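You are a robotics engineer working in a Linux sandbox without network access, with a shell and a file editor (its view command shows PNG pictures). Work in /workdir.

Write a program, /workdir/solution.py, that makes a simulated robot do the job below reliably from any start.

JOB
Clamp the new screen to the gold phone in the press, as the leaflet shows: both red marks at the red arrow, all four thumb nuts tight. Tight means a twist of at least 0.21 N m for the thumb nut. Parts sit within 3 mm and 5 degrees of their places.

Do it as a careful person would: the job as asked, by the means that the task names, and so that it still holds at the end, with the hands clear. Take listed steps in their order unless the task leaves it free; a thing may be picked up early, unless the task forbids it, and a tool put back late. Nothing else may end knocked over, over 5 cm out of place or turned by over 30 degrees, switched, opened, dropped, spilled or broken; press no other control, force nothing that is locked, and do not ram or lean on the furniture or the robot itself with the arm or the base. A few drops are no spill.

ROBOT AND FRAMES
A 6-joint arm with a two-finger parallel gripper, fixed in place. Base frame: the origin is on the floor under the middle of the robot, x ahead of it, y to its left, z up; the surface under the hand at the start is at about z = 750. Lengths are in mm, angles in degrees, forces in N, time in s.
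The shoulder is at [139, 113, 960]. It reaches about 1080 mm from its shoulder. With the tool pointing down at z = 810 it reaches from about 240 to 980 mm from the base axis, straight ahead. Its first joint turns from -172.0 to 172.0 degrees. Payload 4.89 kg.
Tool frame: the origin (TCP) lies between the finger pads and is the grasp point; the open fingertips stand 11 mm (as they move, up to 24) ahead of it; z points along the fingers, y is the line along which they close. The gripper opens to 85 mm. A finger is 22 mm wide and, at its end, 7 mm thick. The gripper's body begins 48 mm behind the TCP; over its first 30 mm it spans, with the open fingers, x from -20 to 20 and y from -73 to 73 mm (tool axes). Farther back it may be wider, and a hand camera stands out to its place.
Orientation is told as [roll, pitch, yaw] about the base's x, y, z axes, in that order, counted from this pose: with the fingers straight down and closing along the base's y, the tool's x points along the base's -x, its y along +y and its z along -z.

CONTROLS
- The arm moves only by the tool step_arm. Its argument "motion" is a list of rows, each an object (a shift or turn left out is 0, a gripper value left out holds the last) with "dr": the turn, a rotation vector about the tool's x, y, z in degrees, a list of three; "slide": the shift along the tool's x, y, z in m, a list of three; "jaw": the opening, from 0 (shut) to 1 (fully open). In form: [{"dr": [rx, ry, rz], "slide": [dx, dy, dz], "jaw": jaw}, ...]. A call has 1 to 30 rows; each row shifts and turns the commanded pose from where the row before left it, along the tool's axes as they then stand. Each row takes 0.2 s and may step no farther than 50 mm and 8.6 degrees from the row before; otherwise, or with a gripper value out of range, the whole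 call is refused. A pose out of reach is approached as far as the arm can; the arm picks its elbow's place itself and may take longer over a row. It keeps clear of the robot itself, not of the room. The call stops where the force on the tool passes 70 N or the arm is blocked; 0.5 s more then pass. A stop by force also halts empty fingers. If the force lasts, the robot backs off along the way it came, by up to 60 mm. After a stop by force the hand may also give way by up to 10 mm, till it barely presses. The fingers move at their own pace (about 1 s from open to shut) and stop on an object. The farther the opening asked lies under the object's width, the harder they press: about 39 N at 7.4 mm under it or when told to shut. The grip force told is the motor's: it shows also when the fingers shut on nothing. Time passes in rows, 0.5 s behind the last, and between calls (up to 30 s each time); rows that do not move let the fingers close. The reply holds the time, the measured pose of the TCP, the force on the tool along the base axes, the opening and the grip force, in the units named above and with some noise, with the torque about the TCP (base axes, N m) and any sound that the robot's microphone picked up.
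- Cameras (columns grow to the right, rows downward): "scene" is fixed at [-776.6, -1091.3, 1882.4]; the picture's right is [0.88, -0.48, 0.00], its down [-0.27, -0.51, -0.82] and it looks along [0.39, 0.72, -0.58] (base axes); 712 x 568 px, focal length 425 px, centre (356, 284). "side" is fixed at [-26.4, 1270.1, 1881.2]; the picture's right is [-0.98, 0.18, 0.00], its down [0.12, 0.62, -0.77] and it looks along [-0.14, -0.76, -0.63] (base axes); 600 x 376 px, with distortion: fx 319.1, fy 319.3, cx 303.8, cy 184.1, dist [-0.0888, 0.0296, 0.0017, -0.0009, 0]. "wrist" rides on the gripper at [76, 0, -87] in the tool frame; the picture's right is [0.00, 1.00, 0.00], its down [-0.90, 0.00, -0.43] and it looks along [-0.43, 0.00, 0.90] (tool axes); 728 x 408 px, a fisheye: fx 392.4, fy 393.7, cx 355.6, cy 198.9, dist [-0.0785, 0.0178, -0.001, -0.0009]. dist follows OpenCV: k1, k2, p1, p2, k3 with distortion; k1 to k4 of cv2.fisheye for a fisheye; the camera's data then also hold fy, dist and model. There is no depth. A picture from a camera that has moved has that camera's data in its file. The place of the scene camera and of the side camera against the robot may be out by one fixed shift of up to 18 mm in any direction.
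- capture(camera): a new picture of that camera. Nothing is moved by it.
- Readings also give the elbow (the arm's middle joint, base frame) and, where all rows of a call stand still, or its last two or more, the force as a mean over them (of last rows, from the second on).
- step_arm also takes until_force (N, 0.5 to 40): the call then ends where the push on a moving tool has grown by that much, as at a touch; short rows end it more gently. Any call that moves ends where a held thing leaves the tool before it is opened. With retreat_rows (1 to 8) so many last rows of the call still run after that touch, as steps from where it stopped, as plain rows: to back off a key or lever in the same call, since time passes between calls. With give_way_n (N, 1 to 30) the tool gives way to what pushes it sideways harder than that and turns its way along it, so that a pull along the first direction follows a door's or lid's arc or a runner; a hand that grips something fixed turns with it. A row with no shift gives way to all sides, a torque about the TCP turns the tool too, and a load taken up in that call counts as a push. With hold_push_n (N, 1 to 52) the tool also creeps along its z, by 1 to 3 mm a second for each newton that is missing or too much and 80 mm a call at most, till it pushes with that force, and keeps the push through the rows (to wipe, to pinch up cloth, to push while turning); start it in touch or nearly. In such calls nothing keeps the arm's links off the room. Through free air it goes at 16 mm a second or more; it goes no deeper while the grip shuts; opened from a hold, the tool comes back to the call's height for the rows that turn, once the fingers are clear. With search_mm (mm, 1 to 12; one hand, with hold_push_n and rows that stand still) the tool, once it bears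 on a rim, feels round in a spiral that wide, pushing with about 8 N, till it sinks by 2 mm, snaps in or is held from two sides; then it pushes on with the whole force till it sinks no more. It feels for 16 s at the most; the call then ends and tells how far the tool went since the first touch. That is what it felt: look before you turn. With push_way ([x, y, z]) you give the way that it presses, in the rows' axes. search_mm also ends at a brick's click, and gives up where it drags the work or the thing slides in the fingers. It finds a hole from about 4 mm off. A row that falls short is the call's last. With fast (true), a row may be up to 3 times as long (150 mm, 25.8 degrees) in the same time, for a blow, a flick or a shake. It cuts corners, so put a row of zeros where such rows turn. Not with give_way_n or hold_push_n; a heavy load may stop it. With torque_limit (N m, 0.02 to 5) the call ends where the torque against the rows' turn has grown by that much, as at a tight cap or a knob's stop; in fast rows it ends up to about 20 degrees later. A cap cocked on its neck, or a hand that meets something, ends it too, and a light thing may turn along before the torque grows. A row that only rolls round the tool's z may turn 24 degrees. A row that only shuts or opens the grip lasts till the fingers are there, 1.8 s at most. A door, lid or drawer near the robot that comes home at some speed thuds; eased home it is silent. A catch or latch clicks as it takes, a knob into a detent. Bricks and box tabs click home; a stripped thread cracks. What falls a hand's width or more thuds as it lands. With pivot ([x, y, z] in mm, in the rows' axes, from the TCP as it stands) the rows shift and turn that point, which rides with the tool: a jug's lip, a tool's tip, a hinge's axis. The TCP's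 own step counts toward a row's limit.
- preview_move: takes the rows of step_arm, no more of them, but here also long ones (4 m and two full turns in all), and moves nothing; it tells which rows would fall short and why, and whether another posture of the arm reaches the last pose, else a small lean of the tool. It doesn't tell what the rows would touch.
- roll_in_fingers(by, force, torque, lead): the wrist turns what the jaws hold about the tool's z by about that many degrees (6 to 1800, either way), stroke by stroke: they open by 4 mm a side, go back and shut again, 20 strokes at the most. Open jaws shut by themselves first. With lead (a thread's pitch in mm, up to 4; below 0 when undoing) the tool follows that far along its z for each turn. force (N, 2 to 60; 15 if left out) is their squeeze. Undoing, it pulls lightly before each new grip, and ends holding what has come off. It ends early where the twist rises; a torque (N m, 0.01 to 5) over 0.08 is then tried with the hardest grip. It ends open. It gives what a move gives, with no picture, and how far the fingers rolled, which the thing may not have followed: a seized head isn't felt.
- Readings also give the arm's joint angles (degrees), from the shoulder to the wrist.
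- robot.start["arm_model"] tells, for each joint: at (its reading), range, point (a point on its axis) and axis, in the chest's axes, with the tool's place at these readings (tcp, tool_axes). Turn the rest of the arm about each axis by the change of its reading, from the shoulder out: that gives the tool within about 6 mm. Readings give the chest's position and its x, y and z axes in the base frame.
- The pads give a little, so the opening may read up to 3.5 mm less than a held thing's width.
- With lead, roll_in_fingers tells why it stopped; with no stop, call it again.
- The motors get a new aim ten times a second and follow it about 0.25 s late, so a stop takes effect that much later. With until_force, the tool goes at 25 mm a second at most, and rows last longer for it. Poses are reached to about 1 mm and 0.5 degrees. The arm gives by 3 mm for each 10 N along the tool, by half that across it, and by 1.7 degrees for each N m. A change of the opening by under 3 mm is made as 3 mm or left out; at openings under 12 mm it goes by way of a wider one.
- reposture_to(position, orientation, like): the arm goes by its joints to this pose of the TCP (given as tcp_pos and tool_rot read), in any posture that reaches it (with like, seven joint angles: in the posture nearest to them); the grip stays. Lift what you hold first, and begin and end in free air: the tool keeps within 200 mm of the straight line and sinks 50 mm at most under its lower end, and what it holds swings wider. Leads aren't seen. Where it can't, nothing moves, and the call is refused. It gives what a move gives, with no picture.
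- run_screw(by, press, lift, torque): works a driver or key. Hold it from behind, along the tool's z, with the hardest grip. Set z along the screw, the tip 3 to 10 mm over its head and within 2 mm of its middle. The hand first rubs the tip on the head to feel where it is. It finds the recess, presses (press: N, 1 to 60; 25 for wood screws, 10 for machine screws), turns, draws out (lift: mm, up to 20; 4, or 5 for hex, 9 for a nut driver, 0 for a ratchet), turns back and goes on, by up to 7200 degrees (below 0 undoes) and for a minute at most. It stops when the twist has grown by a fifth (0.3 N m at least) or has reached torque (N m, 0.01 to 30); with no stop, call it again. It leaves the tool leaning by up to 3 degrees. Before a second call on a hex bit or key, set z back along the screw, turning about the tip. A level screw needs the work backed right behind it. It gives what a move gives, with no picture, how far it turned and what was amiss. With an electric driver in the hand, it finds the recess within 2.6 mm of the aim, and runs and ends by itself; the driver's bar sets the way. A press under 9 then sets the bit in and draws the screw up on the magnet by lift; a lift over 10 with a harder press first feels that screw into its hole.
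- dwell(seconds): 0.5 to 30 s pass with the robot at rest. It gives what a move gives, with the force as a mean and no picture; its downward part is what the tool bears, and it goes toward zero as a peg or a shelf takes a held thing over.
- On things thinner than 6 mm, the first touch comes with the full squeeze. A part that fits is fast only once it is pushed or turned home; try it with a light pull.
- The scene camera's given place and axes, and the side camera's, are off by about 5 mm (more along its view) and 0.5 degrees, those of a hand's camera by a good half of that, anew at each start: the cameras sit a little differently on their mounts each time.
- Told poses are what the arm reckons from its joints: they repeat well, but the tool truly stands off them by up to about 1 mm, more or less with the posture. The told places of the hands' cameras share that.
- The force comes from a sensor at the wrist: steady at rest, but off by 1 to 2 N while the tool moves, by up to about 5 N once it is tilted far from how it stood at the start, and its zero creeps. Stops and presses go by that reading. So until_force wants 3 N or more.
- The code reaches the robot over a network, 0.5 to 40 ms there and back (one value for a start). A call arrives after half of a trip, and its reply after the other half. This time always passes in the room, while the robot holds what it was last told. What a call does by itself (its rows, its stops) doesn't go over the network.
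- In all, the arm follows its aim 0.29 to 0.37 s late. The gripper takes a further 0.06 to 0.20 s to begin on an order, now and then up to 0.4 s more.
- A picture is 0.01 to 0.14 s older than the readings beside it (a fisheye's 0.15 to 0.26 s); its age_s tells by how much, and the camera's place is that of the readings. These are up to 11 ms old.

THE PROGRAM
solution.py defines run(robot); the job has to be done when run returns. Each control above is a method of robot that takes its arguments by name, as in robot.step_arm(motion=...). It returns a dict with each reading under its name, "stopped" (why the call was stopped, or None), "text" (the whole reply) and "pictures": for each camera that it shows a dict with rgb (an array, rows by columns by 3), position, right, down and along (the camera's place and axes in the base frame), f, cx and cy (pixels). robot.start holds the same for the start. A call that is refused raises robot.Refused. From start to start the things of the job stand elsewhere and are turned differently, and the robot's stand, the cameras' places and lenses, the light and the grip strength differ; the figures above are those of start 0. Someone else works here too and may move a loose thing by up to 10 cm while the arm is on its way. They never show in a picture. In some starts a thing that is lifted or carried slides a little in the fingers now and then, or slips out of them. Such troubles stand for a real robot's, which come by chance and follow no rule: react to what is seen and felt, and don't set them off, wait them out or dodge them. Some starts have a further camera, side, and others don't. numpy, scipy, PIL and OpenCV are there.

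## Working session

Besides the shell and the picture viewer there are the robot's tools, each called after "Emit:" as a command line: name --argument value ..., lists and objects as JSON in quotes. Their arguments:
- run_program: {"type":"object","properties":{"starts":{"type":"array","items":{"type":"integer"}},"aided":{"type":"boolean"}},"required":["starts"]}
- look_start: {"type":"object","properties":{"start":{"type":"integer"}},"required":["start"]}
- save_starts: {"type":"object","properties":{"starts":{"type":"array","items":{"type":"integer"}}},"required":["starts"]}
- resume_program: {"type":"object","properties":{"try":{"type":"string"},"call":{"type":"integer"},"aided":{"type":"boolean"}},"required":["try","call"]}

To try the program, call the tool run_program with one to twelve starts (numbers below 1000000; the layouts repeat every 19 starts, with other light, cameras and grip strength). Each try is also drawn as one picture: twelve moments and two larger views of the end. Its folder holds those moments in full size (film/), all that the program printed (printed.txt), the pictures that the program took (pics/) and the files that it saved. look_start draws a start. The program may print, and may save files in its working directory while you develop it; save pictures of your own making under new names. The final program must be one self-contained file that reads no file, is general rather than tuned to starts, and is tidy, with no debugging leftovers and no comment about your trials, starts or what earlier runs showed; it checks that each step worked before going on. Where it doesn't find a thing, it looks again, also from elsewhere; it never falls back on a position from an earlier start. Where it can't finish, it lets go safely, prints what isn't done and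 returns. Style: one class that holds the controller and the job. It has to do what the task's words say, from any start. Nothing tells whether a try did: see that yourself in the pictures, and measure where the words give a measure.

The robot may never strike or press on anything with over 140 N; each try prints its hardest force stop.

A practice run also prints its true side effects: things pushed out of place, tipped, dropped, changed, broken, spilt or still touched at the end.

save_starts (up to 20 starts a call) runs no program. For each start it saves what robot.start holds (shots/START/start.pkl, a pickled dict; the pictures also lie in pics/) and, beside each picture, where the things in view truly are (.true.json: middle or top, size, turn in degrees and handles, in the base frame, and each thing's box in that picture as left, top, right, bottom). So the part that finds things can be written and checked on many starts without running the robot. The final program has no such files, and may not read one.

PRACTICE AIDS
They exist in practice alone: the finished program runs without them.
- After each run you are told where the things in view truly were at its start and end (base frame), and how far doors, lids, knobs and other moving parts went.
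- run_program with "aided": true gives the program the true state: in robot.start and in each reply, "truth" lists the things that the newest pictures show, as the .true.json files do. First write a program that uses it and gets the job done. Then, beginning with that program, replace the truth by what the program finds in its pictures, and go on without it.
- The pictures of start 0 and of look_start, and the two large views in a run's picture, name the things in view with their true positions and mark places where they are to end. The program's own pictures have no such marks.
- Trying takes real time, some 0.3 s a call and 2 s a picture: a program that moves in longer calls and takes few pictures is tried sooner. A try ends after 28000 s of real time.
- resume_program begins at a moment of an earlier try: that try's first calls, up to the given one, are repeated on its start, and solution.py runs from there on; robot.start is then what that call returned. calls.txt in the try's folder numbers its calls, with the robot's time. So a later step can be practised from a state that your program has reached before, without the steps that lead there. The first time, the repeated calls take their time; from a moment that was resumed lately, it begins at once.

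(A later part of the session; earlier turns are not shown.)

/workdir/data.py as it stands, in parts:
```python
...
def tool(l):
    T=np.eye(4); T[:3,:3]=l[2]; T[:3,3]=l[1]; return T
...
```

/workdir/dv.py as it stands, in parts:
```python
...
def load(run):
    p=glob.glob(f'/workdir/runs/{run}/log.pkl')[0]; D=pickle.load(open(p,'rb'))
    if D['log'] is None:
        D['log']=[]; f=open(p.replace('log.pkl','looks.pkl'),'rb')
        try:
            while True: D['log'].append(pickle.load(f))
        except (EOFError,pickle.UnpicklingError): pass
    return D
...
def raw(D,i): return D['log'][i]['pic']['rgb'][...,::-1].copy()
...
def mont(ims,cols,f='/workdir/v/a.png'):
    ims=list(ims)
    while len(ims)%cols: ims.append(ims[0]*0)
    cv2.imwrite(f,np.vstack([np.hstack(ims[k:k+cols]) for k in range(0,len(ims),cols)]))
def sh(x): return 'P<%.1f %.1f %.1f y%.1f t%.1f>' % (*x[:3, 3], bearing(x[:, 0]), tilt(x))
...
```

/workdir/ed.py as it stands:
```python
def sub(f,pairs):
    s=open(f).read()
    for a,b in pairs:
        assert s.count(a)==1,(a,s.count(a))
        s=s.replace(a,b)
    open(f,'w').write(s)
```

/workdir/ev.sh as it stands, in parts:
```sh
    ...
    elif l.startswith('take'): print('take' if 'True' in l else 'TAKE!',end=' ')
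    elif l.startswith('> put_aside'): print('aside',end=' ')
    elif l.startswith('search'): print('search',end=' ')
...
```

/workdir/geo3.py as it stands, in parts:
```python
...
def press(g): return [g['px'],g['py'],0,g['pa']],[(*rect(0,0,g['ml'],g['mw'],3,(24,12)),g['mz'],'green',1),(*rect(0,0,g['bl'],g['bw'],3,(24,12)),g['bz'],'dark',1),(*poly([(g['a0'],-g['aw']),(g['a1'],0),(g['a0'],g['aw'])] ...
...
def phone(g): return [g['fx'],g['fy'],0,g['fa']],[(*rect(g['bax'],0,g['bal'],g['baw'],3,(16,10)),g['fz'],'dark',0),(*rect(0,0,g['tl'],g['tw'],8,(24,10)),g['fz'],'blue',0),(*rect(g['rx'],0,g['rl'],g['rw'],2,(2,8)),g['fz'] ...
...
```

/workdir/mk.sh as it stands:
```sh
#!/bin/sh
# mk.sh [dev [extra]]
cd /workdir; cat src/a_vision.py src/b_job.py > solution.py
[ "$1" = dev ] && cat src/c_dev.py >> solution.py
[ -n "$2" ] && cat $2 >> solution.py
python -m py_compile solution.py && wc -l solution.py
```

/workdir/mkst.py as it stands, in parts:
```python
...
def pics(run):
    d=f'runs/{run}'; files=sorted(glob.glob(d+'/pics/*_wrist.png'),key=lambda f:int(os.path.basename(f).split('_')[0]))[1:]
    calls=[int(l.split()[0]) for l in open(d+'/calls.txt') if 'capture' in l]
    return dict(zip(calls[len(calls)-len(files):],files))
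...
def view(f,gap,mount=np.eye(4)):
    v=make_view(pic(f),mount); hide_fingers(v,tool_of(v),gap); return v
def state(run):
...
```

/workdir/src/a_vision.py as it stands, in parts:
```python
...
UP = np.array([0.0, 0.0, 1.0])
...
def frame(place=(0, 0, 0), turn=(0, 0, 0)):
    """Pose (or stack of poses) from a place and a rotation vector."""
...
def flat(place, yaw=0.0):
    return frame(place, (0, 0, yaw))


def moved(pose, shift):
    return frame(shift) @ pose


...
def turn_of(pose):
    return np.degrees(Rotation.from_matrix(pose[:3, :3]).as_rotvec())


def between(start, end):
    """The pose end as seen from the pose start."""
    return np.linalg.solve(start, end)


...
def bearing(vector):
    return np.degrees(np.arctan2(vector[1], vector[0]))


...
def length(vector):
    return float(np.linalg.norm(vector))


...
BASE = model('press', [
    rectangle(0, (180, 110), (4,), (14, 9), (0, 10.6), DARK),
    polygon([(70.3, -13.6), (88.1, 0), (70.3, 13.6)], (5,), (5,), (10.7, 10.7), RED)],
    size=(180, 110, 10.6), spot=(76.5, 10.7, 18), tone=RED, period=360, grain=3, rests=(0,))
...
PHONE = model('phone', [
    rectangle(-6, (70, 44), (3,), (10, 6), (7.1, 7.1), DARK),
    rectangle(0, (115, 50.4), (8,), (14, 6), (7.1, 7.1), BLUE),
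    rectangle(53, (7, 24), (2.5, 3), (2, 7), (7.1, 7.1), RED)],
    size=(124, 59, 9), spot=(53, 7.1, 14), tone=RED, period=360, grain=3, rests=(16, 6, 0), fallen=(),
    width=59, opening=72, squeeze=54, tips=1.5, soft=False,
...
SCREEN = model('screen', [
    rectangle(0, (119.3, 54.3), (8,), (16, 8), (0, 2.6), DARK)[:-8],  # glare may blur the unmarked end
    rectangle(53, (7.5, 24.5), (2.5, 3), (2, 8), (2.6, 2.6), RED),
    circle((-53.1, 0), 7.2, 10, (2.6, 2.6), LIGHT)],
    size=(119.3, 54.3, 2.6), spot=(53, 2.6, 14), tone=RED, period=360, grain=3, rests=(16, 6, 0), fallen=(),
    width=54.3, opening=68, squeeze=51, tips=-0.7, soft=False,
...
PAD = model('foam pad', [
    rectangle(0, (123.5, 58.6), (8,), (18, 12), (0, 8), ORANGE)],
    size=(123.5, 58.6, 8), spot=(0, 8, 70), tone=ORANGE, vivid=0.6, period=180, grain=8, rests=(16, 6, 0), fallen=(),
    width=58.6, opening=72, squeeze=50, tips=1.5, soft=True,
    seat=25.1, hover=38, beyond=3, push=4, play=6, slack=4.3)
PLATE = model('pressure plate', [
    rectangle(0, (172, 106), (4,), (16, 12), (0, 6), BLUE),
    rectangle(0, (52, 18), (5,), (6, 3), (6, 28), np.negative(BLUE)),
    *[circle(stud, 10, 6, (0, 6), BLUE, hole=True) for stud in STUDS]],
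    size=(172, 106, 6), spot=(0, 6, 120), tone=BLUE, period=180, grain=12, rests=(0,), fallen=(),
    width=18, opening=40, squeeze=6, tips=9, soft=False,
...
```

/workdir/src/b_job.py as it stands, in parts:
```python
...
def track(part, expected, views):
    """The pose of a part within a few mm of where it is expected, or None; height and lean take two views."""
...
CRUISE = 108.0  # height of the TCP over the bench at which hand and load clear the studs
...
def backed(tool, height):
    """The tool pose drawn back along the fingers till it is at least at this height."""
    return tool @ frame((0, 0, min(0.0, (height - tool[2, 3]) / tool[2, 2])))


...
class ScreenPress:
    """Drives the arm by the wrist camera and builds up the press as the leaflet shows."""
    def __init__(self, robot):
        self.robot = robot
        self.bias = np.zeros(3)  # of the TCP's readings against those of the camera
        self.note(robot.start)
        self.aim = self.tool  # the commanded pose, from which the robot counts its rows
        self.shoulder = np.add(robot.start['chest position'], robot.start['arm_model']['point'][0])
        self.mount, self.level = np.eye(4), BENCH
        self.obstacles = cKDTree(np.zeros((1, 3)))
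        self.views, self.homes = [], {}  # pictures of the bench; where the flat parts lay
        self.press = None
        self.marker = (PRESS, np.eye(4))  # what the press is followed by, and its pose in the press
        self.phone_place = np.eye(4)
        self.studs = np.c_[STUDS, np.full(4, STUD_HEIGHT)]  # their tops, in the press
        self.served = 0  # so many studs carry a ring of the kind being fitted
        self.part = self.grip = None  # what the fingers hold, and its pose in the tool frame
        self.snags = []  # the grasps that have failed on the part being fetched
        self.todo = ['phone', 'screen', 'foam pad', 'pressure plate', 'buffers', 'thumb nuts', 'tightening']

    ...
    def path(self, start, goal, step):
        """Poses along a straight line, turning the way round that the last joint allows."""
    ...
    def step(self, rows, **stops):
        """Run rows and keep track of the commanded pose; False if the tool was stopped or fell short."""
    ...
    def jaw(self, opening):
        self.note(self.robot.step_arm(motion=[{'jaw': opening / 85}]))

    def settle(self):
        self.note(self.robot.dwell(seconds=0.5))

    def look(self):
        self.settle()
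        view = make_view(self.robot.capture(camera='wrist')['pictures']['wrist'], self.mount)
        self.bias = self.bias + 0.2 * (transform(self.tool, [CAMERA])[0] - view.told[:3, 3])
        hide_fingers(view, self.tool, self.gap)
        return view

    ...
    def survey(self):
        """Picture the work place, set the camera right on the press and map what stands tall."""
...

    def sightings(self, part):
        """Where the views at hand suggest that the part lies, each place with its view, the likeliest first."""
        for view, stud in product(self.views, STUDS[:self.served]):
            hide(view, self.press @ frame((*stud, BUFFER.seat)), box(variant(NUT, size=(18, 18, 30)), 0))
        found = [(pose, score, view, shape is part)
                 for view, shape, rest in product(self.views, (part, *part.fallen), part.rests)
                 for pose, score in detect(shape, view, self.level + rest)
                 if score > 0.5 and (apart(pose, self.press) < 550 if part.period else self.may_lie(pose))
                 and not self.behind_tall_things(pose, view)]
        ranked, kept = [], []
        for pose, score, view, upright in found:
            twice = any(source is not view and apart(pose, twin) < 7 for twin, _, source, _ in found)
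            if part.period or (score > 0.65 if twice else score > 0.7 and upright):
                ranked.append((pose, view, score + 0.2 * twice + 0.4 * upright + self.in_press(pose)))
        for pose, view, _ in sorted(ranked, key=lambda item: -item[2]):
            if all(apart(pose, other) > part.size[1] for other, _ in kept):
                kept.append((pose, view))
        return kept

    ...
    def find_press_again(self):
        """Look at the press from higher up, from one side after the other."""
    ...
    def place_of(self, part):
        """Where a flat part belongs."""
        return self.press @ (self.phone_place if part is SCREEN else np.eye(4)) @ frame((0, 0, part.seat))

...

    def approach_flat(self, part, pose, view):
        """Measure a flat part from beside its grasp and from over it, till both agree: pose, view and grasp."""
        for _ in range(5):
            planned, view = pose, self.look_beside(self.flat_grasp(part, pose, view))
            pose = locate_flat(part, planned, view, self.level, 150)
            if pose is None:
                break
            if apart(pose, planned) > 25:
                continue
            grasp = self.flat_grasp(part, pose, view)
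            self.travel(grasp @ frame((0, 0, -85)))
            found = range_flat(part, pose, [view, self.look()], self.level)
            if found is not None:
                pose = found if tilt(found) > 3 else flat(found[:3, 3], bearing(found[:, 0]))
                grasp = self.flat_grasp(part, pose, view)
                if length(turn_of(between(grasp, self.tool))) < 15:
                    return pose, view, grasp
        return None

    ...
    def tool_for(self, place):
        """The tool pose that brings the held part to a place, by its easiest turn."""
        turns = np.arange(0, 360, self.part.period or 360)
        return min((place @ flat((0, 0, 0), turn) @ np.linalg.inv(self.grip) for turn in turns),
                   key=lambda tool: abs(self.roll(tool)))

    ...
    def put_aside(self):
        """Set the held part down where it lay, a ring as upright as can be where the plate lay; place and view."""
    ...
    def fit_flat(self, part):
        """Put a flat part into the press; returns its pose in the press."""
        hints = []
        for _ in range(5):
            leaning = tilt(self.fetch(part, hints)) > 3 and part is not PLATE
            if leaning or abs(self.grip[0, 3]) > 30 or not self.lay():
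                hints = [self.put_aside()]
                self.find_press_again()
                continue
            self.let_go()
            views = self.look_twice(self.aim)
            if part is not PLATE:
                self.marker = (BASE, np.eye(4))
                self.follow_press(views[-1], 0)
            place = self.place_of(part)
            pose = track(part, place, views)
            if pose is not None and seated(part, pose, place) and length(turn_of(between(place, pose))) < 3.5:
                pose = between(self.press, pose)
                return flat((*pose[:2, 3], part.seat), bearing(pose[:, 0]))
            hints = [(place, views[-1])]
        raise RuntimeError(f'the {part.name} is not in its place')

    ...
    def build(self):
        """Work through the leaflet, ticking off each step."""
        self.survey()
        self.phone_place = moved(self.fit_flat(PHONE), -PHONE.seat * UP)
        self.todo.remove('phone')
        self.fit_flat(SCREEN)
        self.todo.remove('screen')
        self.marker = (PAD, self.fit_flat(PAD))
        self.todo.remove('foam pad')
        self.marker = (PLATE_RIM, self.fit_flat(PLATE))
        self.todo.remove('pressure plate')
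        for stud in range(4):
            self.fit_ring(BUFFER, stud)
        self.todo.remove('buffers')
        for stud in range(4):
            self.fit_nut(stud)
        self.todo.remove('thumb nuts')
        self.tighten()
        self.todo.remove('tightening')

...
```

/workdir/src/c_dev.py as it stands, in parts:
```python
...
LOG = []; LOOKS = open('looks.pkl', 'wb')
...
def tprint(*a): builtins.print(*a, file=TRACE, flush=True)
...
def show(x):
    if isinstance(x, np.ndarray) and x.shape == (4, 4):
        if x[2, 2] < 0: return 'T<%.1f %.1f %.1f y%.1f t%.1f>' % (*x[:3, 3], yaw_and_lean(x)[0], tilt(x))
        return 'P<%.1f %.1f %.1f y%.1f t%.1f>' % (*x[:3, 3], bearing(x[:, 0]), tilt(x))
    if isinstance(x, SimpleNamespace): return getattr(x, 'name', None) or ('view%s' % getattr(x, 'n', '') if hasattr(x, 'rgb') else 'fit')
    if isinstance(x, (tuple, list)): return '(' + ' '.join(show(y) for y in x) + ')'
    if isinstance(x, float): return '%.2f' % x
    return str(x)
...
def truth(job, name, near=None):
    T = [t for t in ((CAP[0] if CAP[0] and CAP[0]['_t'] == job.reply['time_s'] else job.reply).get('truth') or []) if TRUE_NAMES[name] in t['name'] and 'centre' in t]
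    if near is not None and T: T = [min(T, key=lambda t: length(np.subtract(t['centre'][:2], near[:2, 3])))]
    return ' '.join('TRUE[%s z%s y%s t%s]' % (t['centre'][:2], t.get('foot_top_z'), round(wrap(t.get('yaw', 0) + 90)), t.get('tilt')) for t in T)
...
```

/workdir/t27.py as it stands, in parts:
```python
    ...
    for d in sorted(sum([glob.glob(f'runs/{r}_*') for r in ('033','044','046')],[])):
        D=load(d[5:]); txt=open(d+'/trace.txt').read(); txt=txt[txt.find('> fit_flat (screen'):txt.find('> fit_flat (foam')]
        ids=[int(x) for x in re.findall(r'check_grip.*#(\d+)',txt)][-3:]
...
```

```bash
cd /workdir; cat > t45.py <<'E'
import sys; sys.argv=['']
from mkst import *
S=state('059_start97'); P=pics('059_start97'); M=np.array(S['mount']); press=np.array(S['press'])
V=[view(P[c],70,M) for c in (91,94)]
q=track(BASE,press,V[1:]); base=flat((*q[:2,3],press[2,3]),bearing(q[:,0]))
print(sh(between(base,track(PHONE,base@frame((0,0,15.4)),V))),sh(between(base,track(PHONE,base@frame((0,0,15.4)),V[1:]))))
E
python t45.py; cat > e2.py <<'E'
from ed import sub
sub('src/b_job.py', [
("""                pose = between(self.press, pose)
                return flat((*pose[:2, 3], part.seat), bearing(pose[:, 0]))
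""", """                level = track(part, place, views[-1:])  # at its known height, in the view that placed the press
                pose = between(self.press, pose if level is None else level)
                return flat((*pose[:2, 3], part.seat), bearing(pose[:, 0]))
"""),
("""        self.phone_place = moved(self.fit_flat(PHONE), -PHONE.seat * UP)
""", """        phone = self.fit_flat(PHONE)  # the guides centre it about as well as it can be measured
        self.phone_place = flat(phone[:3, 3] * (0.5, 0.5, 0), bearing(phone[:, 0]) / 2)
"""),
])
E
python e2.py; cat > x_flat.py <<'E'

# dev: let every flat part fall several times on its way
import random
_lay = ScreenPress.lay
TRIES = {'phone': 4, 'screen': 6, 'foam pad': 4, 'pressure plate': 2}
def drop(self):
    part = self.part
    over = backed(self.tool_for(self.place_of(part)), self.level + CRUISE + 10)
    aside = 65 + 0.8 * part.size[1]
    goal = sorted((over @ frame((0, y, 0)) for y in (-aside, aside)), key=lambda tool: abs(length(tool[:2, 3] - self.shoulder[:2]) - 450))[0]
    poses = self.path(self.aim, goal, 25)
    if random.random() < 0.15: poses = np.concatenate([poses, self.path(goal, over, 25)[1:]])
    n = max(2, int(random.uniform(0.1, 1) * len(poses)))
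    rows = [{'dr': turn_of(row).tolist(), 'slide': (row[:3, 3] / 1000).tolist()} for row in between(poses[:-1], poses[1:])][:min(30, n + 2)]
    rows[max(0, len(rows) - 3)]['jaw'] = (part.width + 6) / 85
    self.step(rows); self.settle(); self.jaw(part.squeeze)
    tprint('DROP', show(self.tool), truth(self, part.name), 't=%.1f' % self.reply['time_s'])
def lay(self):
    if self.want:
        self.want = False; drop(self)
        return _lay(self)
    if self.test: raise StopIteration
    return _lay(self)
def build(self):
    self.survey(); random.seed(int(abs(self.press[0, 3] * 1000)))
    for part in (PHONE, SCREEN, PAD, PLATE):
        hints = []
        try:
            for k in range(TRIES[part.name] + 1):
                self.want = self.test = k < TRIES[part.name]
                _fetch = self.fetch; first = list(hints)
                def fetch(p, h):
                    h = h or list(first); first.clear(); return _fetch(p, h)
                self.fetch = fetch
                try:
                    pose = self.fit_flat(part)
                    if self.test: hints = [(self.place_of(part), self.look())]; tprint('OUTCOME in place')
                except StopIteration:
                    hints = [self.put_aside()]; tprint('OUTCOME ok'); self.find_press_again()
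                finally: del self.fetch
            if part is PAD: self.marker = (PAD, pose)
        except RuntimeError as e:
            tprint('OUTCOME FAIL', e, truth(self, part.name), '#%d' % len(LOG)); print('FAIL', part.name)
            if self.part: self.put_aside()
            if part is PAD: break
ScreenPress.lay = lay
ScreenPress.build = build
E
./mk.sh dev x_flat.py; cat > fl.py <<'E'
# fl.py run: one line for each test drop
import sys,re,glob
for f in sorted(glob.glob(f'runs/{sys.argv[1]}_start*/trace.txt')):
    out=[];cur=None;part=''
    for l in open(f):
        l=l.strip()
        if l.startswith('> fit_flat'): part=l[12:15]
        if l.startswith('DROP'): cur=[part,''.join(re.findall(r'z\[.*?\] y\S+ t\d+',l)).replace('.0','').replace(' y',' y'),re.findall(r't=(\S+)',l)[0],'']
        elif cur:
            if l.startswith('take '): cur[3]+='T' if 'True' in l else 'x'
            elif l.startswith('shove'): cur[3]+='S'
            elif l.startswith('approach_flat') and 'None' in l: cur[3]+='0'
            elif l.startswith('sightings'): cur[3]+='s'
            elif l.startswith('> put_aside'): cur[3]+='a'
            elif l.startswith('OUTCOME'): cur.append(l[8:].replace('.0','')); out.append(cur); cur=None
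    easy=[c for c in out if c[4]=='ok' and len(re.sub('[asT]','',c[3]))<=int(sys.argv[2]) and c[3].count('s')<3 or c[4]=='in place' and not c[3]]
    print(f[5:-10],len(out),'drops',len(easy),'easy', 'OPEN '+str(cur) if cur else '')
    for c in out:
        if c not in easy: print('   ',*c)
E
```

```text
P<-1.2 -0.3 17.4 y-0.1 t0.1> P<-0.8 -0.3 16.4 y-0.1 t0.2>
1546 solution.py
```

Emit:
run_program --starts '[0,1,2,3,4,5,6,7]' --aided true

```text
start 0: the program ran to its end; ended at 2064 s after 1485 calls; force stops 0; side effects: none; picture: runs/065_start0/film.png
truly, at the start (base frame, mm): press base middle [605.0, -148.0, 781.0], turned -82.0 degrees; gold phone body middle [557.0, -7.0, 770.0], turned -85.0 degrees; new screen middle [549.0, 83.0, 767.0], turned -85.0 degrees; orange foam pad middle [677.0, 48.0, 770.0], turned 5.0 degrees; blue pressure plate middle [595.0, -302.0, 764.0], turned -90.0 degrees; yellow buffer middle [615.0, -394.0, 762.0], turned -26.0 degrees; yellow buffer middle [427.0, -110.0, 756.0], turned 132.0 degrees; yellow buffer middle [408.0, -249.0, 756.0], turned 0.0 degrees; thumb nut middle [511.0, -421.0, 763.0], turned 89.0 degrees; thumb nut middle [573.0, -454.0, 763.0], turned -90.0 degrees; thumb nut middle [630.0, -454.0, 763.0], turned -90.0 degrees; thumb nut middle [833.0, -491.0, 757.0], turned -172.0 degrees; ribbed plywood board middle [600.0, 42.0, 758.0], turned -85.0 degrees; plywood peg board middle [601.0, -427.0, 755.0], turned -90.0 degrees
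truly, at the end (base frame, mm): press base middle [605.0, -148.0, 781.0], turned -82.0 degrees; gold phone body middle [605.0, -148.0, 770.0], turned -82.0 degrees; new screen middle [667.0, 33.0, 757.0], turned -88.0 degrees; orange foam pad middle [714.0, 44.0, 766.0], turned 27.0 degrees; blue pressure plate middle [595.0, -302.0, 764.0], turned -90.0 degrees; yellow buffer middle [740.0, -394.0, 756.0], turned -109.0 degrees; yellow buffer middle [615.0, -394.0, 762.0], turned -26.0 degrees; yellow buffer middle [427.0, -110.0, 756.0], turned 132.0 degrees; yellow buffer middle [408.0, -249.0, 756.0], turned 0.0 degrees; thumb nut middle [511.0, -421.0, 763.0], turned 89.0 degrees; thumb nut middle [573.0, -454.0, 763.0], turned -90.0 degrees; thumb nut middle [630.0, -454.0, 763.0], turned -90.0 degrees; thumb nut middle [833.0, -491.0, 757.0], turned -172.0 degrees; press leaflet middle [886.0, -220.0, 883.0], turned -92.0 degrees; ribbed plywood board middle [599.0, 34.0, 758.0], turned -86.0 degrees; plywood peg board middle [601.0, -427.0, 755.0], turned -90.0 degrees
FAIL screen
FAIL foam pad
Not done: phone, screen, foam pad, pressure plate, buffers, thumb nuts, tightening.
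END t=2064 real=2818 cpu=487 mem=378

start 1: the program ran to its end; ended at 2085 s after 1449 calls; force stops 0; side effects: none; picture: runs/065_start1/film.png
truly, at the start (base frame, mm): press base middle [589.0, -249.0, 781.0], turned -100.0 degrees; gold phone body middle [462.0, -115.0, 770.0], turned -88.0 degrees; new screen middle [459.0, -25.0, 767.0], turned -88.0 degrees; orange foam pad middle [585.0, -65.0, 770.0], turned 2.0 degrees; blue pressure plate middle [558.0, -390.0, 764.0], turned -88.0 degrees; yellow buffer middle [332.0, -495.0, 756.0], turned -39.0 degrees; yellow buffer middle [269.0, -399.0, 756.0], turned -93.0 degrees; yellow buffer middle [547.0, -472.0, 759.0], turned 46.0 degrees; yellow buffer middle [449.0, -251.0, 756.0], turned -124.0 degrees; thumb nut middle [420.0, -396.0, 757.0], turned -110.0 degrees; thumb nut middle [516.0, -555.0, 763.0], turned -90.0 degrees; thumb nut middle [573.0, -555.0, 763.0], turned -90.0 degrees; thumb nut middle [647.0, -553.0, 763.0], turned 24.0 degrees; ribbed plywood board middle [507.0, -68.0, 758.0], turned -88.0 degrees; pink cloth middle [445.0, 158.0, 772.0], its own corners [[403.0, 258.0, 751.0], [405.0, 172.0, 751.0], [507.0, 58.0, 751.0], [511.0, 188.0, 751.0]], 24% lying open; press leaflet middle [813.0, -330.0, 883.0], turned -90.0 degrees
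truly, at the end (base frame, mm): press base middle [589.0, -248.0, 781.0], turned -100.0 degrees; gold phone body middle [589.0, -249.0, 770.0], turned -100.0 degrees; new screen middle [498.0, -66.0, 763.0], turned -103.0 degrees; orange foam pad middle [597.0, -200.0, 773.0], turned 80.0 degrees; blue pressure plate middle [558.0, -390.0, 764.0], turned -88.0 degrees; yellow buffer middle [332.0, -495.0, 756.0], turned -39.0 degrees; yellow buffer middle [269.0, -399.0, 756.0], turned -93.0 degrees; yellow buffer middle [547.0, -472.0, 759.0], turned 46.0 degrees; yellow buffer middle [449.0, -251.0, 756.0], turned -124.0 degrees; thumb nut middle [420.0, -396.0, 757.0], turned -110.0 degrees; thumb nut middle [516.0, -555.0, 763.0], turned -90.0 degrees; thumb nut middle [573.0, -555.0, 763.0], turned -90.0 degrees; thumb nut middle [647.0, -553.0, 763.0], turned 24.0 degrees; ribbed plywood board middle [511.0, -60.0, 758.0], turned -90.0 degrees; press leaflet middle [813.0, -330.0, 883.0], turned -90.0 degrees; pink cloth middle [445.0, 158.0, 772.0], its own corners [[403.0, 258.0, 751.0], [405.0, 172.0, 751.0], [507.0, 58.0, 751.0], [511.0, 188.0, 751.0]], 24% lying open
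FAIL screen
FAIL foam pad
Not done: phone, screen, foam pad, pressure plate, buffers, thumb nuts, tightening.
END t=2085 real=2942 cpu=512 mem=378

start 2: the program ran to its end; ended at 2994 s after 2200 calls; force stops 0; side effects: none; picture: runs/065_start2/film.png
truly, at the start (base frame, mm): press base middle [585.0, -73.0, 781.0], turned -2.0 degrees; gold phone body middle [510.0, 114.0, 770.0], turned -95.0 degrees; new screen middle [518.0, 204.0, 767.0], turned -95.0 degrees; orange foam pad middle [638.0, 147.0, 770.0], turned -5.0 degrees; blue pressure plate middle [342.0, -161.0, 764.0], turned 138.0 degrees; yellow buffer middle [436.0, -13.0, 756.0], turned 118.0 degrees; yellow buffer middle [621.0, -311.0, 762.0], turned 97.0 degrees; yellow buffer middle [507.0, -223.0, 756.0], turned 148.0 degrees; yellow buffer middle [662.0, -224.0, 756.0], turned -135.0 degrees; thumb nut middle [460.0, -376.0, 763.0], turned 19.0 degrees; thumb nut middle [533.0, -369.0, 763.0], turned -54.0 degrees; thumb nut middle [579.0, -354.0, 763.0], turned -90.0 degrees; thumb nut middle [697.0, -440.0, 757.0], turned 164.0 degrees; press leaflet middle [808.0, -21.0, 883.0], turned -88.0 degrees; ribbed plywood board middle [561.0, 154.0, 758.0], turned -95.0 degrees; plywood peg board middle [551.0, -327.0, 755.0], turned -90.0 degrees
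truly, at the end (base frame, mm): press base middle [582.0, -72.0, 781.0], turned 1.0 degrees; gold phone body middle [582.0, -71.0, 770.0], turned 1.0 degrees; new screen middle [463.0, 208.0, 767.0], turned -98.0 degrees; orange foam pad middle [582.0, -72.0, 779.0], turned -179.0 degrees; blue pressure plate middle [582.0, -72.0, 797.0], turned -179.0 degrees; yellow buffer middle [434.0, -12.0, 756.0], turned 121.0 degrees; yellow buffer middle [621.0, -311.0, 762.0], turned 97.0 degrees; thumb nut middle [460.0, -376.0, 763.0], turned 19.0 degrees; thumb nut middle [533.0, -369.0, 763.0], turned -54.0 degrees; thumb nut middle [579.0, -354.0, 763.0], turned -90.0 degrees; thumb nut middle [697.0, -440.0, 757.0], turned 164.0 degrees; press leaflet middle [808.0, -21.0, 883.0], turned -88.0 degrees; ribbed plywood board middle [486.0, 169.0, 758.0], turned -91.0 degrees; plywood peg board middle [551.0, -327.0, 755.0], turned -90.0 degrees; shield can middle [567.0, -443.0, 764.0], turned -92.0 degrees; rear camera middle [623.0, -445.0, 766.0], turned -92.0 degrees
FAIL screen
Not done: phone, screen, foam pad, pressure plate, buffers, thumb nuts, tightening.
END t=2994 real=3715 cpu=614 mem=329

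start 3: the program ran to its end; ended at 1477 s after 1019 calls; force stops 0; side effects: none; picture: runs/065_start3/film.png
truly, at the start (base frame, mm): press base middle [665.0, -345.0, 781.0], turned -88.0 degrees; gold phone body middle [539.0, -193.0, 770.0], turned -83.0 degrees; new screen middle [528.0, -103.0, 767.0], turned -83.0 degrees; orange foam pad middle [658.0, -132.0, 770.0], turned 7.0 degrees; blue pressure plate middle [626.0, -490.0, 764.0], turned -86.0 degrees; yellow buffer middle [543.0, -328.0, 756.0], turned 175.0 degrees; yellow buffer middle [437.0, -395.0, 756.0], turned 167.0 degrees; yellow buffer middle [624.0, -615.0, 762.0], turned 28.0 degrees; yellow buffer middle [468.0, -358.0, 756.0], turned -177.0 degrees; thumb nut middle [338.0, -599.0, 757.0], turned 153.0 degrees; thumb nut middle [452.0, -555.0, 757.0], turned 180.0 degrees; thumb nut middle [680.0, -654.0, 763.0], turned -90.0 degrees; thumb nut middle [720.0, -582.0, 763.0], turned -122.0 degrees
truly, at the end (base frame, mm): press base middle [665.0, -345.0, 781.0], turned -88.0 degrees; gold phone body middle [665.0, -345.0, 770.0], turned -88.0 degrees; new screen middle [661.0, -248.0, 754.0], turned -95.0 degrees; orange foam pad middle [704.0, -230.0, 768.0], turned 29.0 degrees; blue pressure plate middle [626.0, -490.0, 764.0], turned -86.0 degrees; yellow buffer middle [543.0, -328.0, 756.0], turned 175.0 degrees; yellow buffer middle [437.0, -395.0, 756.0], turned 167.0 degrees; yellow buffer middle [624.0, -615.0, 762.0], turned 28.0 degrees; yellow buffer middle [468.0, -358.0, 756.0], turned -177.0 degrees; thumb nut middle [338.0, -599.0, 757.0], turned 153.0 degrees; thumb nut middle [452.0, -555.0, 757.0], turned 180.0 degrees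; thumb nut middle [680.0, -654.0, 763.0], turned -90.0 degrees; thumb nut middle [720.0, -582.0, 763.0], turned -122.0 degrees; press leaflet middle [882.0, -475.0, 883.0], turned -87.0 degrees; ribbed plywood board middle [582.0, -138.0, 758.0], turned -84.0 degrees; plywood peg board middle [651.0, -627.0, 755.0], turned -90.0 degrees
FAIL screen
FAIL foam pad
Not done: phone, screen, foam pad, pressure plate, buffers, thumb nuts, tightening.
END t=1477 real=2233 cpu=413 mem=373

start 4: the program ran to its end; ended at 1726 s after 1279 calls; force stops 0; side effects: none; picture: runs/065_start4/film.png
truly, at the start (base frame, mm): press base middle [593.0, -291.0, 781.0], turned -81.0 degrees; gold phone body middle [525.0, -168.0, 770.0], turned -89.0 degrees; new screen middle [524.0, -78.0, 767.0], turned -89.0 degrees; orange foam pad middle [650.0, -121.0, 770.0], turned 1.0 degrees; blue pressure plate middle [584.0, -433.0, 764.0], turned -90.0 degrees; yellow buffer middle [374.0, -451.0, 756.0], turned -44.0 degrees; yellow buffer middle [382.0, -295.0, 756.0], turned 141.0 degrees; yellow buffer middle [406.0, -357.0, 756.0], turned -171.0 degrees; yellow buffer middle [453.0, -370.0, 756.0], turned 124.0 degrees; thumb nut middle [461.0, -541.0, 763.0], turned -23.0 degrees; thumb nut middle [501.0, -590.0, 763.0], turned -90.0 degrees; thumb nut middle [611.0, -612.0, 763.0], turned 90.0 degrees; thumb nut middle [770.0, -605.0, 757.0], turned -175.0 degrees; ribbed plywood board middle [572.0, -122.0, 758.0], turned -89.0 degrees; pink cloth middle [445.0, 108.0, 772.0], its own corners [[403.0, 208.0, 751.0], [405.0, 122.0, 751.0], [507.0, 8.0, 751.0], [511.0, 138.0, 751.0]], 24% lying open
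truly, at the end (base frame, mm): press base middle [593.0, -291.0, 781.0], turned -81.0 degrees; gold phone body middle [593.0, -291.0, 770.0], turned -81.0 degrees; new screen middle [501.0, -74.0, 767.0], turned -92.0 degrees; orange foam pad middle [592.0, -292.0, 779.0], turned 99.0 degrees; blue pressure plate middle [593.0, -292.0, 797.0], turned -81.0 degrees; yellow buffer middle [374.0, -451.0, 756.0], turned -44.0 degrees; yellow buffer middle [382.0, -295.0, 756.0], turned 141.0 degrees; yellow buffer middle [406.0, -357.0, 756.0], turned -171.0 degrees; yellow buffer middle [453.0, -370.0, 756.0], turned 124.0 degrees; thumb nut middle [461.0, -541.0, 763.0], turned -23.0 degrees; thumb nut middle [501.0, -590.0, 763.0], turned -90.0 degrees; thumb nut middle [611.0, -612.0, 763.0], turned 90.0 degrees; thumb nut middle [770.0, -605.0, 757.0], turned -175.0 degrees; press leaflet middle [827.0, -358.0, 883.0], turned -92.0 degrees; ribbed plywood board middle [534.0, -116.0, 758.0], turned -89.0 degrees; plywood peg board middle [529.0, -563.0, 755.0], turned -90.0 degrees
FAIL screen
Not done: phone, screen, foam pad, pressure plate, buffers, thumb nuts, tightening.
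END t=1726 real=2460 cpu=393 mem=377

start 5: the program ran to its end; ended at 2471 s after 1703 calls; force stops 0; side effects: none; picture: runs/065_start5/film.png
truly, at the start (base frame, mm): press base middle [565.0, -179.0, 781.0], turned 91.0 degrees; gold phone body middle [565.0, -45.0, 770.0], turned -99.0 degrees; new screen middle [578.0, 44.0, 767.0], turned -99.0 degrees; orange foam pad middle [695.0, -20.0, 770.0], turned -9.0 degrees; blue pressure plate middle [647.0, -354.0, 764.0], turned -91.0 degrees; yellow buffer middle [456.0, -310.0, 756.0], turned -169.0 degrees; yellow buffer middle [515.0, -366.0, 756.0], turned 75.0 degrees; yellow buffer middle [706.0, -145.0, 756.0], turned 92.0 degrees; yellow buffer middle [444.0, -477.0, 756.0], turned -78.0 degrees; thumb nut middle [378.0, -341.0, 757.0], turned -117.0 degrees; thumb nut middle [587.0, -447.0, 764.0], turned 108.0 degrees; thumb nut middle [630.0, -504.0, 763.0], turned -90.0 degrees; thumb nut middle [659.0, -456.0, 763.0], turned 12.0 degrees; ribbed plywood board middle [618.0, -8.0, 758.0], turned -99.0 degrees; pink cloth middle [495.0, 208.0, 772.0], its own corners [[453.0, 308.0, 751.0], [455.0, 222.0, 751.0], [557.0, 108.0, 751.0], [561.0, 238.0, 751.0]], 24% lying open
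truly, at the end (base frame, mm): press base middle [565.0, -179.0, 781.0], turned 91.0 degrees; gold phone body middle [565.0, -179.0, 770.0], turned 91.0 degrees; new screen middle [515.0, 62.0, 760.0], turned -102.0 degrees; orange foam pad middle [565.0, -179.0, 779.0], turned -89.0 degrees; blue pressure plate middle [566.0, -178.0, 797.0], turned -89.0 degrees; yellow buffer middle [456.0, -310.0, 756.0], turned -169.0 degrees; yellow buffer middle [515.0, -366.0, 756.0], turned 75.0 degrees; yellow buffer middle [706.0, -145.0, 756.0], turned 92.0 degrees; yellow buffer middle [444.0, -477.0, 756.0], turned -78.0 degrees; thumb nut middle [378.0, -341.0, 757.0], turned -117.0 degrees; thumb nut middle [587.0, -447.0, 764.0], turned 108.0 degrees; thumb nut middle [630.0, -504.0, 763.0], turned -90.0 degrees; thumb nut middle [659.0, -456.0, 763.0], turned 12.0 degrees; ribbed plywood board middle [656.0, 26.0, 758.0], turned -112.0 degrees; press leaflet middle [871.0, -339.0, 883.0], turned -95.0 degrees; plywood peg board middle [601.0, -477.0, 755.0], turned -90.0 degrees
FAIL screen
Not done: phone, screen, foam pad, pressure plate, buffers, thumb nuts, tightening.
END t=2471 real=3159 cpu=470 mem=384

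start 6: the program ran to its end; ended at 1595 s after 1143 calls; force stops 0; side effects: none; picture: runs/065_start6/film.png
truly, at the start (base frame, mm): press base middle [540.0, -342.0, 781.0], turned -100.0 degrees; gold phone body middle [507.0, -199.0, 770.0], turned -97.0 degrees; new screen middle [518.0, -110.0, 767.0], turned -97.0 degrees; orange foam pad middle [636.0, -169.0, 770.0], turned -7.0 degrees; blue pressure plate middle [569.0, -481.0, 764.0], turned -90.0 degrees; yellow buffer middle [374.0, -758.0, 756.0], turned 106.0 degrees; yellow buffer middle [419.0, -445.0, 756.0], turned 35.0 degrees; yellow buffer middle [368.0, -678.0, 756.0], turned 160.0 degrees; yellow buffer middle [694.0, -404.0, 756.0], turned 88.0 degrees; thumb nut middle [488.0, -630.0, 763.0], turned -90.0 degrees; thumb nut middle [545.0, -630.0, 763.0], turned -90.0 degrees; thumb nut middle [625.0, -608.0, 763.0], turned -132.0 degrees; thumb nut middle [731.0, -686.0, 757.0], turned 100.0 degrees; ribbed plywood board middle [559.0, -160.0, 758.0], turned -97.0 degrees; pink cloth middle [445.0, 58.0, 772.0], its own corners [[403.0, 158.0, 751.0], [405.0, 72.0, 751.0], [507.0, -42.0, 751.0], [511.0, 88.0, 751.0]], 24% lying open
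truly, at the end (base frame, mm): press base middle [540.0, -342.0, 781.0], turned -100.0 degrees; gold phone body middle [545.0, -266.0, 762.0], turned -98.0 degrees; new screen middle [546.0, -166.0, 764.0], turned -94.0 degrees; orange foam pad middle [539.0, -342.0, 770.0], turned 80.0 degrees; blue pressure plate middle [540.0, -342.0, 794.0], turned -99.0 degrees; yellow buffer middle [374.0, -758.0, 756.0], turned 106.0 degrees; yellow buffer middle [419.0, -445.0, 756.0], turned 35.0 degrees; yellow buffer middle [368.0, -678.0, 756.0], turned 160.0 degrees; yellow buffer middle [694.0, -404.0, 756.0], turned 88.0 degrees; thumb nut middle [488.0, -630.0, 763.0], turned -90.0 degrees; thumb nut middle [545.0, -630.0, 763.0], turned -90.0 degrees; thumb nut middle [625.0, -608.0, 763.0], turned -132.0 degrees; thumb nut middle [731.0, -686.0, 757.0], turned 100.0 degrees; ribbed plywood board middle [560.0, -154.0, 758.0], turned -98.0 degrees; press leaflet middle [826.0, -421.0, 883.0], turned -92.0 degrees; plywood peg board middle [573.0, -603.0, 755.0], turned -90.0 degrees
FAIL phone
FAIL screen
Not done: phone, screen, foam pad, pressure plate, buffers, thumb nuts, tightening.
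END t=1595 real=2377 cpu=431 mem=376

start 7: the program ran to its end; ended at 5267 s after 3702 calls; force stops 6, the hardest at 70 N; side effects: none; picture: runs/065_start7/film.png
truly, at the start (base frame, mm): press base middle [640.0, -248.0, 781.0], turned -92.0 degrees; gold phone body middle [505.0, -93.0, 770.0], turned -97.0 degrees; new screen middle [516.0, -4.0, 767.0], turned -97.0 degrees; orange foam pad middle [635.0, -64.0, 770.0], turned -7.0 degrees; blue pressure plate middle [390.0, -254.0, 764.0], turned 79.0 degrees; yellow buffer middle [682.0, -438.0, 756.0], turned 155.0 degrees; yellow buffer middle [681.0, -344.0, 756.0], turned -65.0 degrees; yellow buffer middle [782.0, -563.0, 756.0], turned 147.0 degrees; yellow buffer middle [435.0, -493.0, 756.0], turned -109.0 degrees; thumb nut middle [492.0, -393.0, 757.0], turned 132.0 degrees; thumb nut middle [573.0, -554.0, 763.0], turned -90.0 degrees; thumb nut middle [641.0, -550.0, 764.0], turned -117.0 degrees; thumb nut middle [671.0, -494.0, 763.0], turned -91.0 degrees; plywood peg board middle [601.0, -527.0, 755.0], turned -90.0 degrees
truly, at the end (base frame, mm): press base middle [642.0, -247.0, 781.0], turned -92.0 degrees; gold phone body middle [642.0, -248.0, 770.0], turned -92.0 degrees; new screen middle [640.0, -159.0, 751.0], turned -94.0 degrees; orange foam pad middle [642.0, -248.0, 779.0], turned 88.0 degrees; blue pressure plate middle [641.0, -248.0, 797.0], turned 88.0 degrees; yellow buffer middle [682.0, -438.0, 756.0], turned 155.0 degrees; yellow buffer middle [681.0, -344.0, 756.0], turned -65.0 degrees; yellow buffer middle [782.0, -563.0, 756.0], turned 147.0 degrees; yellow buffer middle [435.0, -493.0, 756.0], turned -109.0 degrees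; thumb nut middle [492.0, -393.0, 757.0], turned 132.0 degrees; thumb nut middle [573.0, -554.0, 763.0], turned -90.0 degrees; thumb nut middle [641.0, -550.0, 764.0], turned -117.0 degrees; thumb nut middle [671.0, -494.0, 763.0], turned -91.0 degrees; press leaflet middle [878.0, -228.0, 883.0], turned -93.0 degrees; ribbed plywood board middle [558.0, -43.0, 758.0], turned -93.0 degrees; plywood peg board middle [601.0, -527.0, 755.0], turned -90.0 degrees
FAIL screen
Not done: phone, screen, foam pad, pressure plate, buffers, thumb nuts, tightening.
END t=5267 real=5995 cpu=1187 mem=377
```

```bash
cd /workdir; python fl.py 065 1
```

```text
065_start0 7 drops 5 easy 
    scr z[756, 773] y4 t15 582.2 xxxxS0ssxxTaTa ok
    scr z[756, 770] y14 t12 924.4 xxxxSxxxSxxxSxxxSxxxssxxxxSxxxSx0sxxxxS0ss FAIL no screen could be found and taken up TRUE[[668, 34] z[756, 759] y1 t0] #274
065_start1 10 drops 6 easy 
    pho z[750, 780] y-1 t21 427.4 xxTaTa ok
    pho z[750, 776] y-10 t17 572.0 xxxxSxxxSxxxSxxTaxTa ok
    scr z[761, 778] y-2 t7 1552.1 0ss0s0s0s0 FAIL no screen could be found and taken up TRUE[[514, -74] z[761, 778] y-2 t7] #293
    foa z[750, 795] y170 t41 2072.8  FAIL the foam pad is not in its place TRUE[[597, -200] z[750, 795] y170 t41] #321
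065_start2 11 drops 9 easy 
    scr z[750, 753] y73 t0 819.9 xTaxxxxSxxxS0ssxxxTaTaTa FAIL the screen is not in its place TRUE[[519, 203] z[765, 781] y-6 t6] #194
    foa z[750, 758] y-4 t0 1478.1 0ssxxxxSxxxSxxxSxxxSxxxsxxxxSxxxSxxxSxxxSxxxsxxxxSTaTa ok
065_start3 6 drops 4 easy 
    scr z[756, 772] y1 t11 614.5 0ssxTaTa ok
    scr z[762, 776] y0 t5 807.8 xx0ss0s00s0s00 FAIL no screen could be found and taken up TRUE[[660, -280] z[762, 776] y0 t5] #206
065_start4 11 drops 10 easy 
    scr z[756, 773] y2 t15 443.8 xxxxSxxxSxxTa0ss0s0sTa0ssTaTa FAIL the screen is not in its place TRUE[[524, -78] z[758, 778] y1 t8] #174
065_start5 14 drops 12 easy 
    pho z[750, 787] y-86 t13 421.4 xxxTaTa ok
    scr z[756, 770] y-113 t12 969.4 xxxxSxxxSxTaxxxTaxxxxS0ss0s0s0s0 FAIL no screen could be found and taken up TRUE[[515, 62] z[750, 770] y-12 t8] #244
065_start6 11 drops 9 easy 
    pho z[750, 776] y168 t163 323.6 0sssss FAIL no phone could be found and taken up TRUE[[552, -244] z[750, 776] y168 t163] #119
    scr z[766, 769] y-13 t0 663.9 0ss0s0s0s0 FAIL no screen could be found and taken up TRUE[[544, -185] z[766, 769] y-13 t0] #197
065_start7 11 drops 5 easy 
    pho z[750, 790] y-2 t34 421.0 xxxxSxxxSxxxSxxxSxxxssxxxxSxxxSxxxSxxxSxxxsxxxxSxxxSxxxSxxxSxxxsxxxxSxxxSxxxSxxxSxxxsxxxxSxxxSxxxSxxxSxxTaTa ok
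    pho z[750, 776] y-4 t17 2492.5 xxxxSxxxSTaTa ok
    scr z[750, 760] y-1 t7 2788.8 xxxxSxxxS0ssxxxxSxxxSxxxSxxxSxxxsxxxxSxxxSxxxSxxxSxxxsxxxxSxxxSxxxSxxxSxxxsxxxxSxxxSxxxSxxxSxxx FAIL no screen could be found and taken up TRUE[[640, -159] z[750, 753] y-4 t0] #550
    foa z[753, 766] y177 t5 4456.5 xTaxxTa ok
    foa z[765, 775] y129 t1 4723.4 TaxxTa ok
    pre z[750, 778] y171 t0 5108.7 0ssxTa ok
```

```bash
cd /workdir; cat > cs.py <<'E'
# cs.py cols scale run:t[:k] ... -> the k-th look after time t (default 5), cropped
import sys
from dv import *
ims=[]; sc=float(sys.argv[2]); C={}
for a in sys.argv[3:]:
    r,t,*k=a.split(':'); 
    if r not in C: C={r:load(r)}
    D=C[r]; i=next(i for i,l in enumerate(D['log']) if l['t']>float(t))+int(k[0] if k else 5)
    im=cv2.resize(raw(D,i),None,fx=sc,fy=sc,interpolation=cv2.INTER_AREA); cv2.putText(im,f'{r[-2:]} {t} #{i}',(5,18),0,.6,(255,0,255),2); ims.append(im)
mont(ims,int(sys.argv[1]))
E
python cs.py 3 0.66 065_start0:582.2 065_start0:924.4 065_start1:1552.1:2 065_start1:2072.8:2 065_start2:819.9 065_start2:1478.1:2 065_start3:807.8 065_start4:443.8 065_start5:969.4 065_start6:323.6:2 065_start6:663.9:2 065_start7:421 065_start7:2492.5 065_start7:2788.8 065_start1:572
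```

```text
(no output)
```

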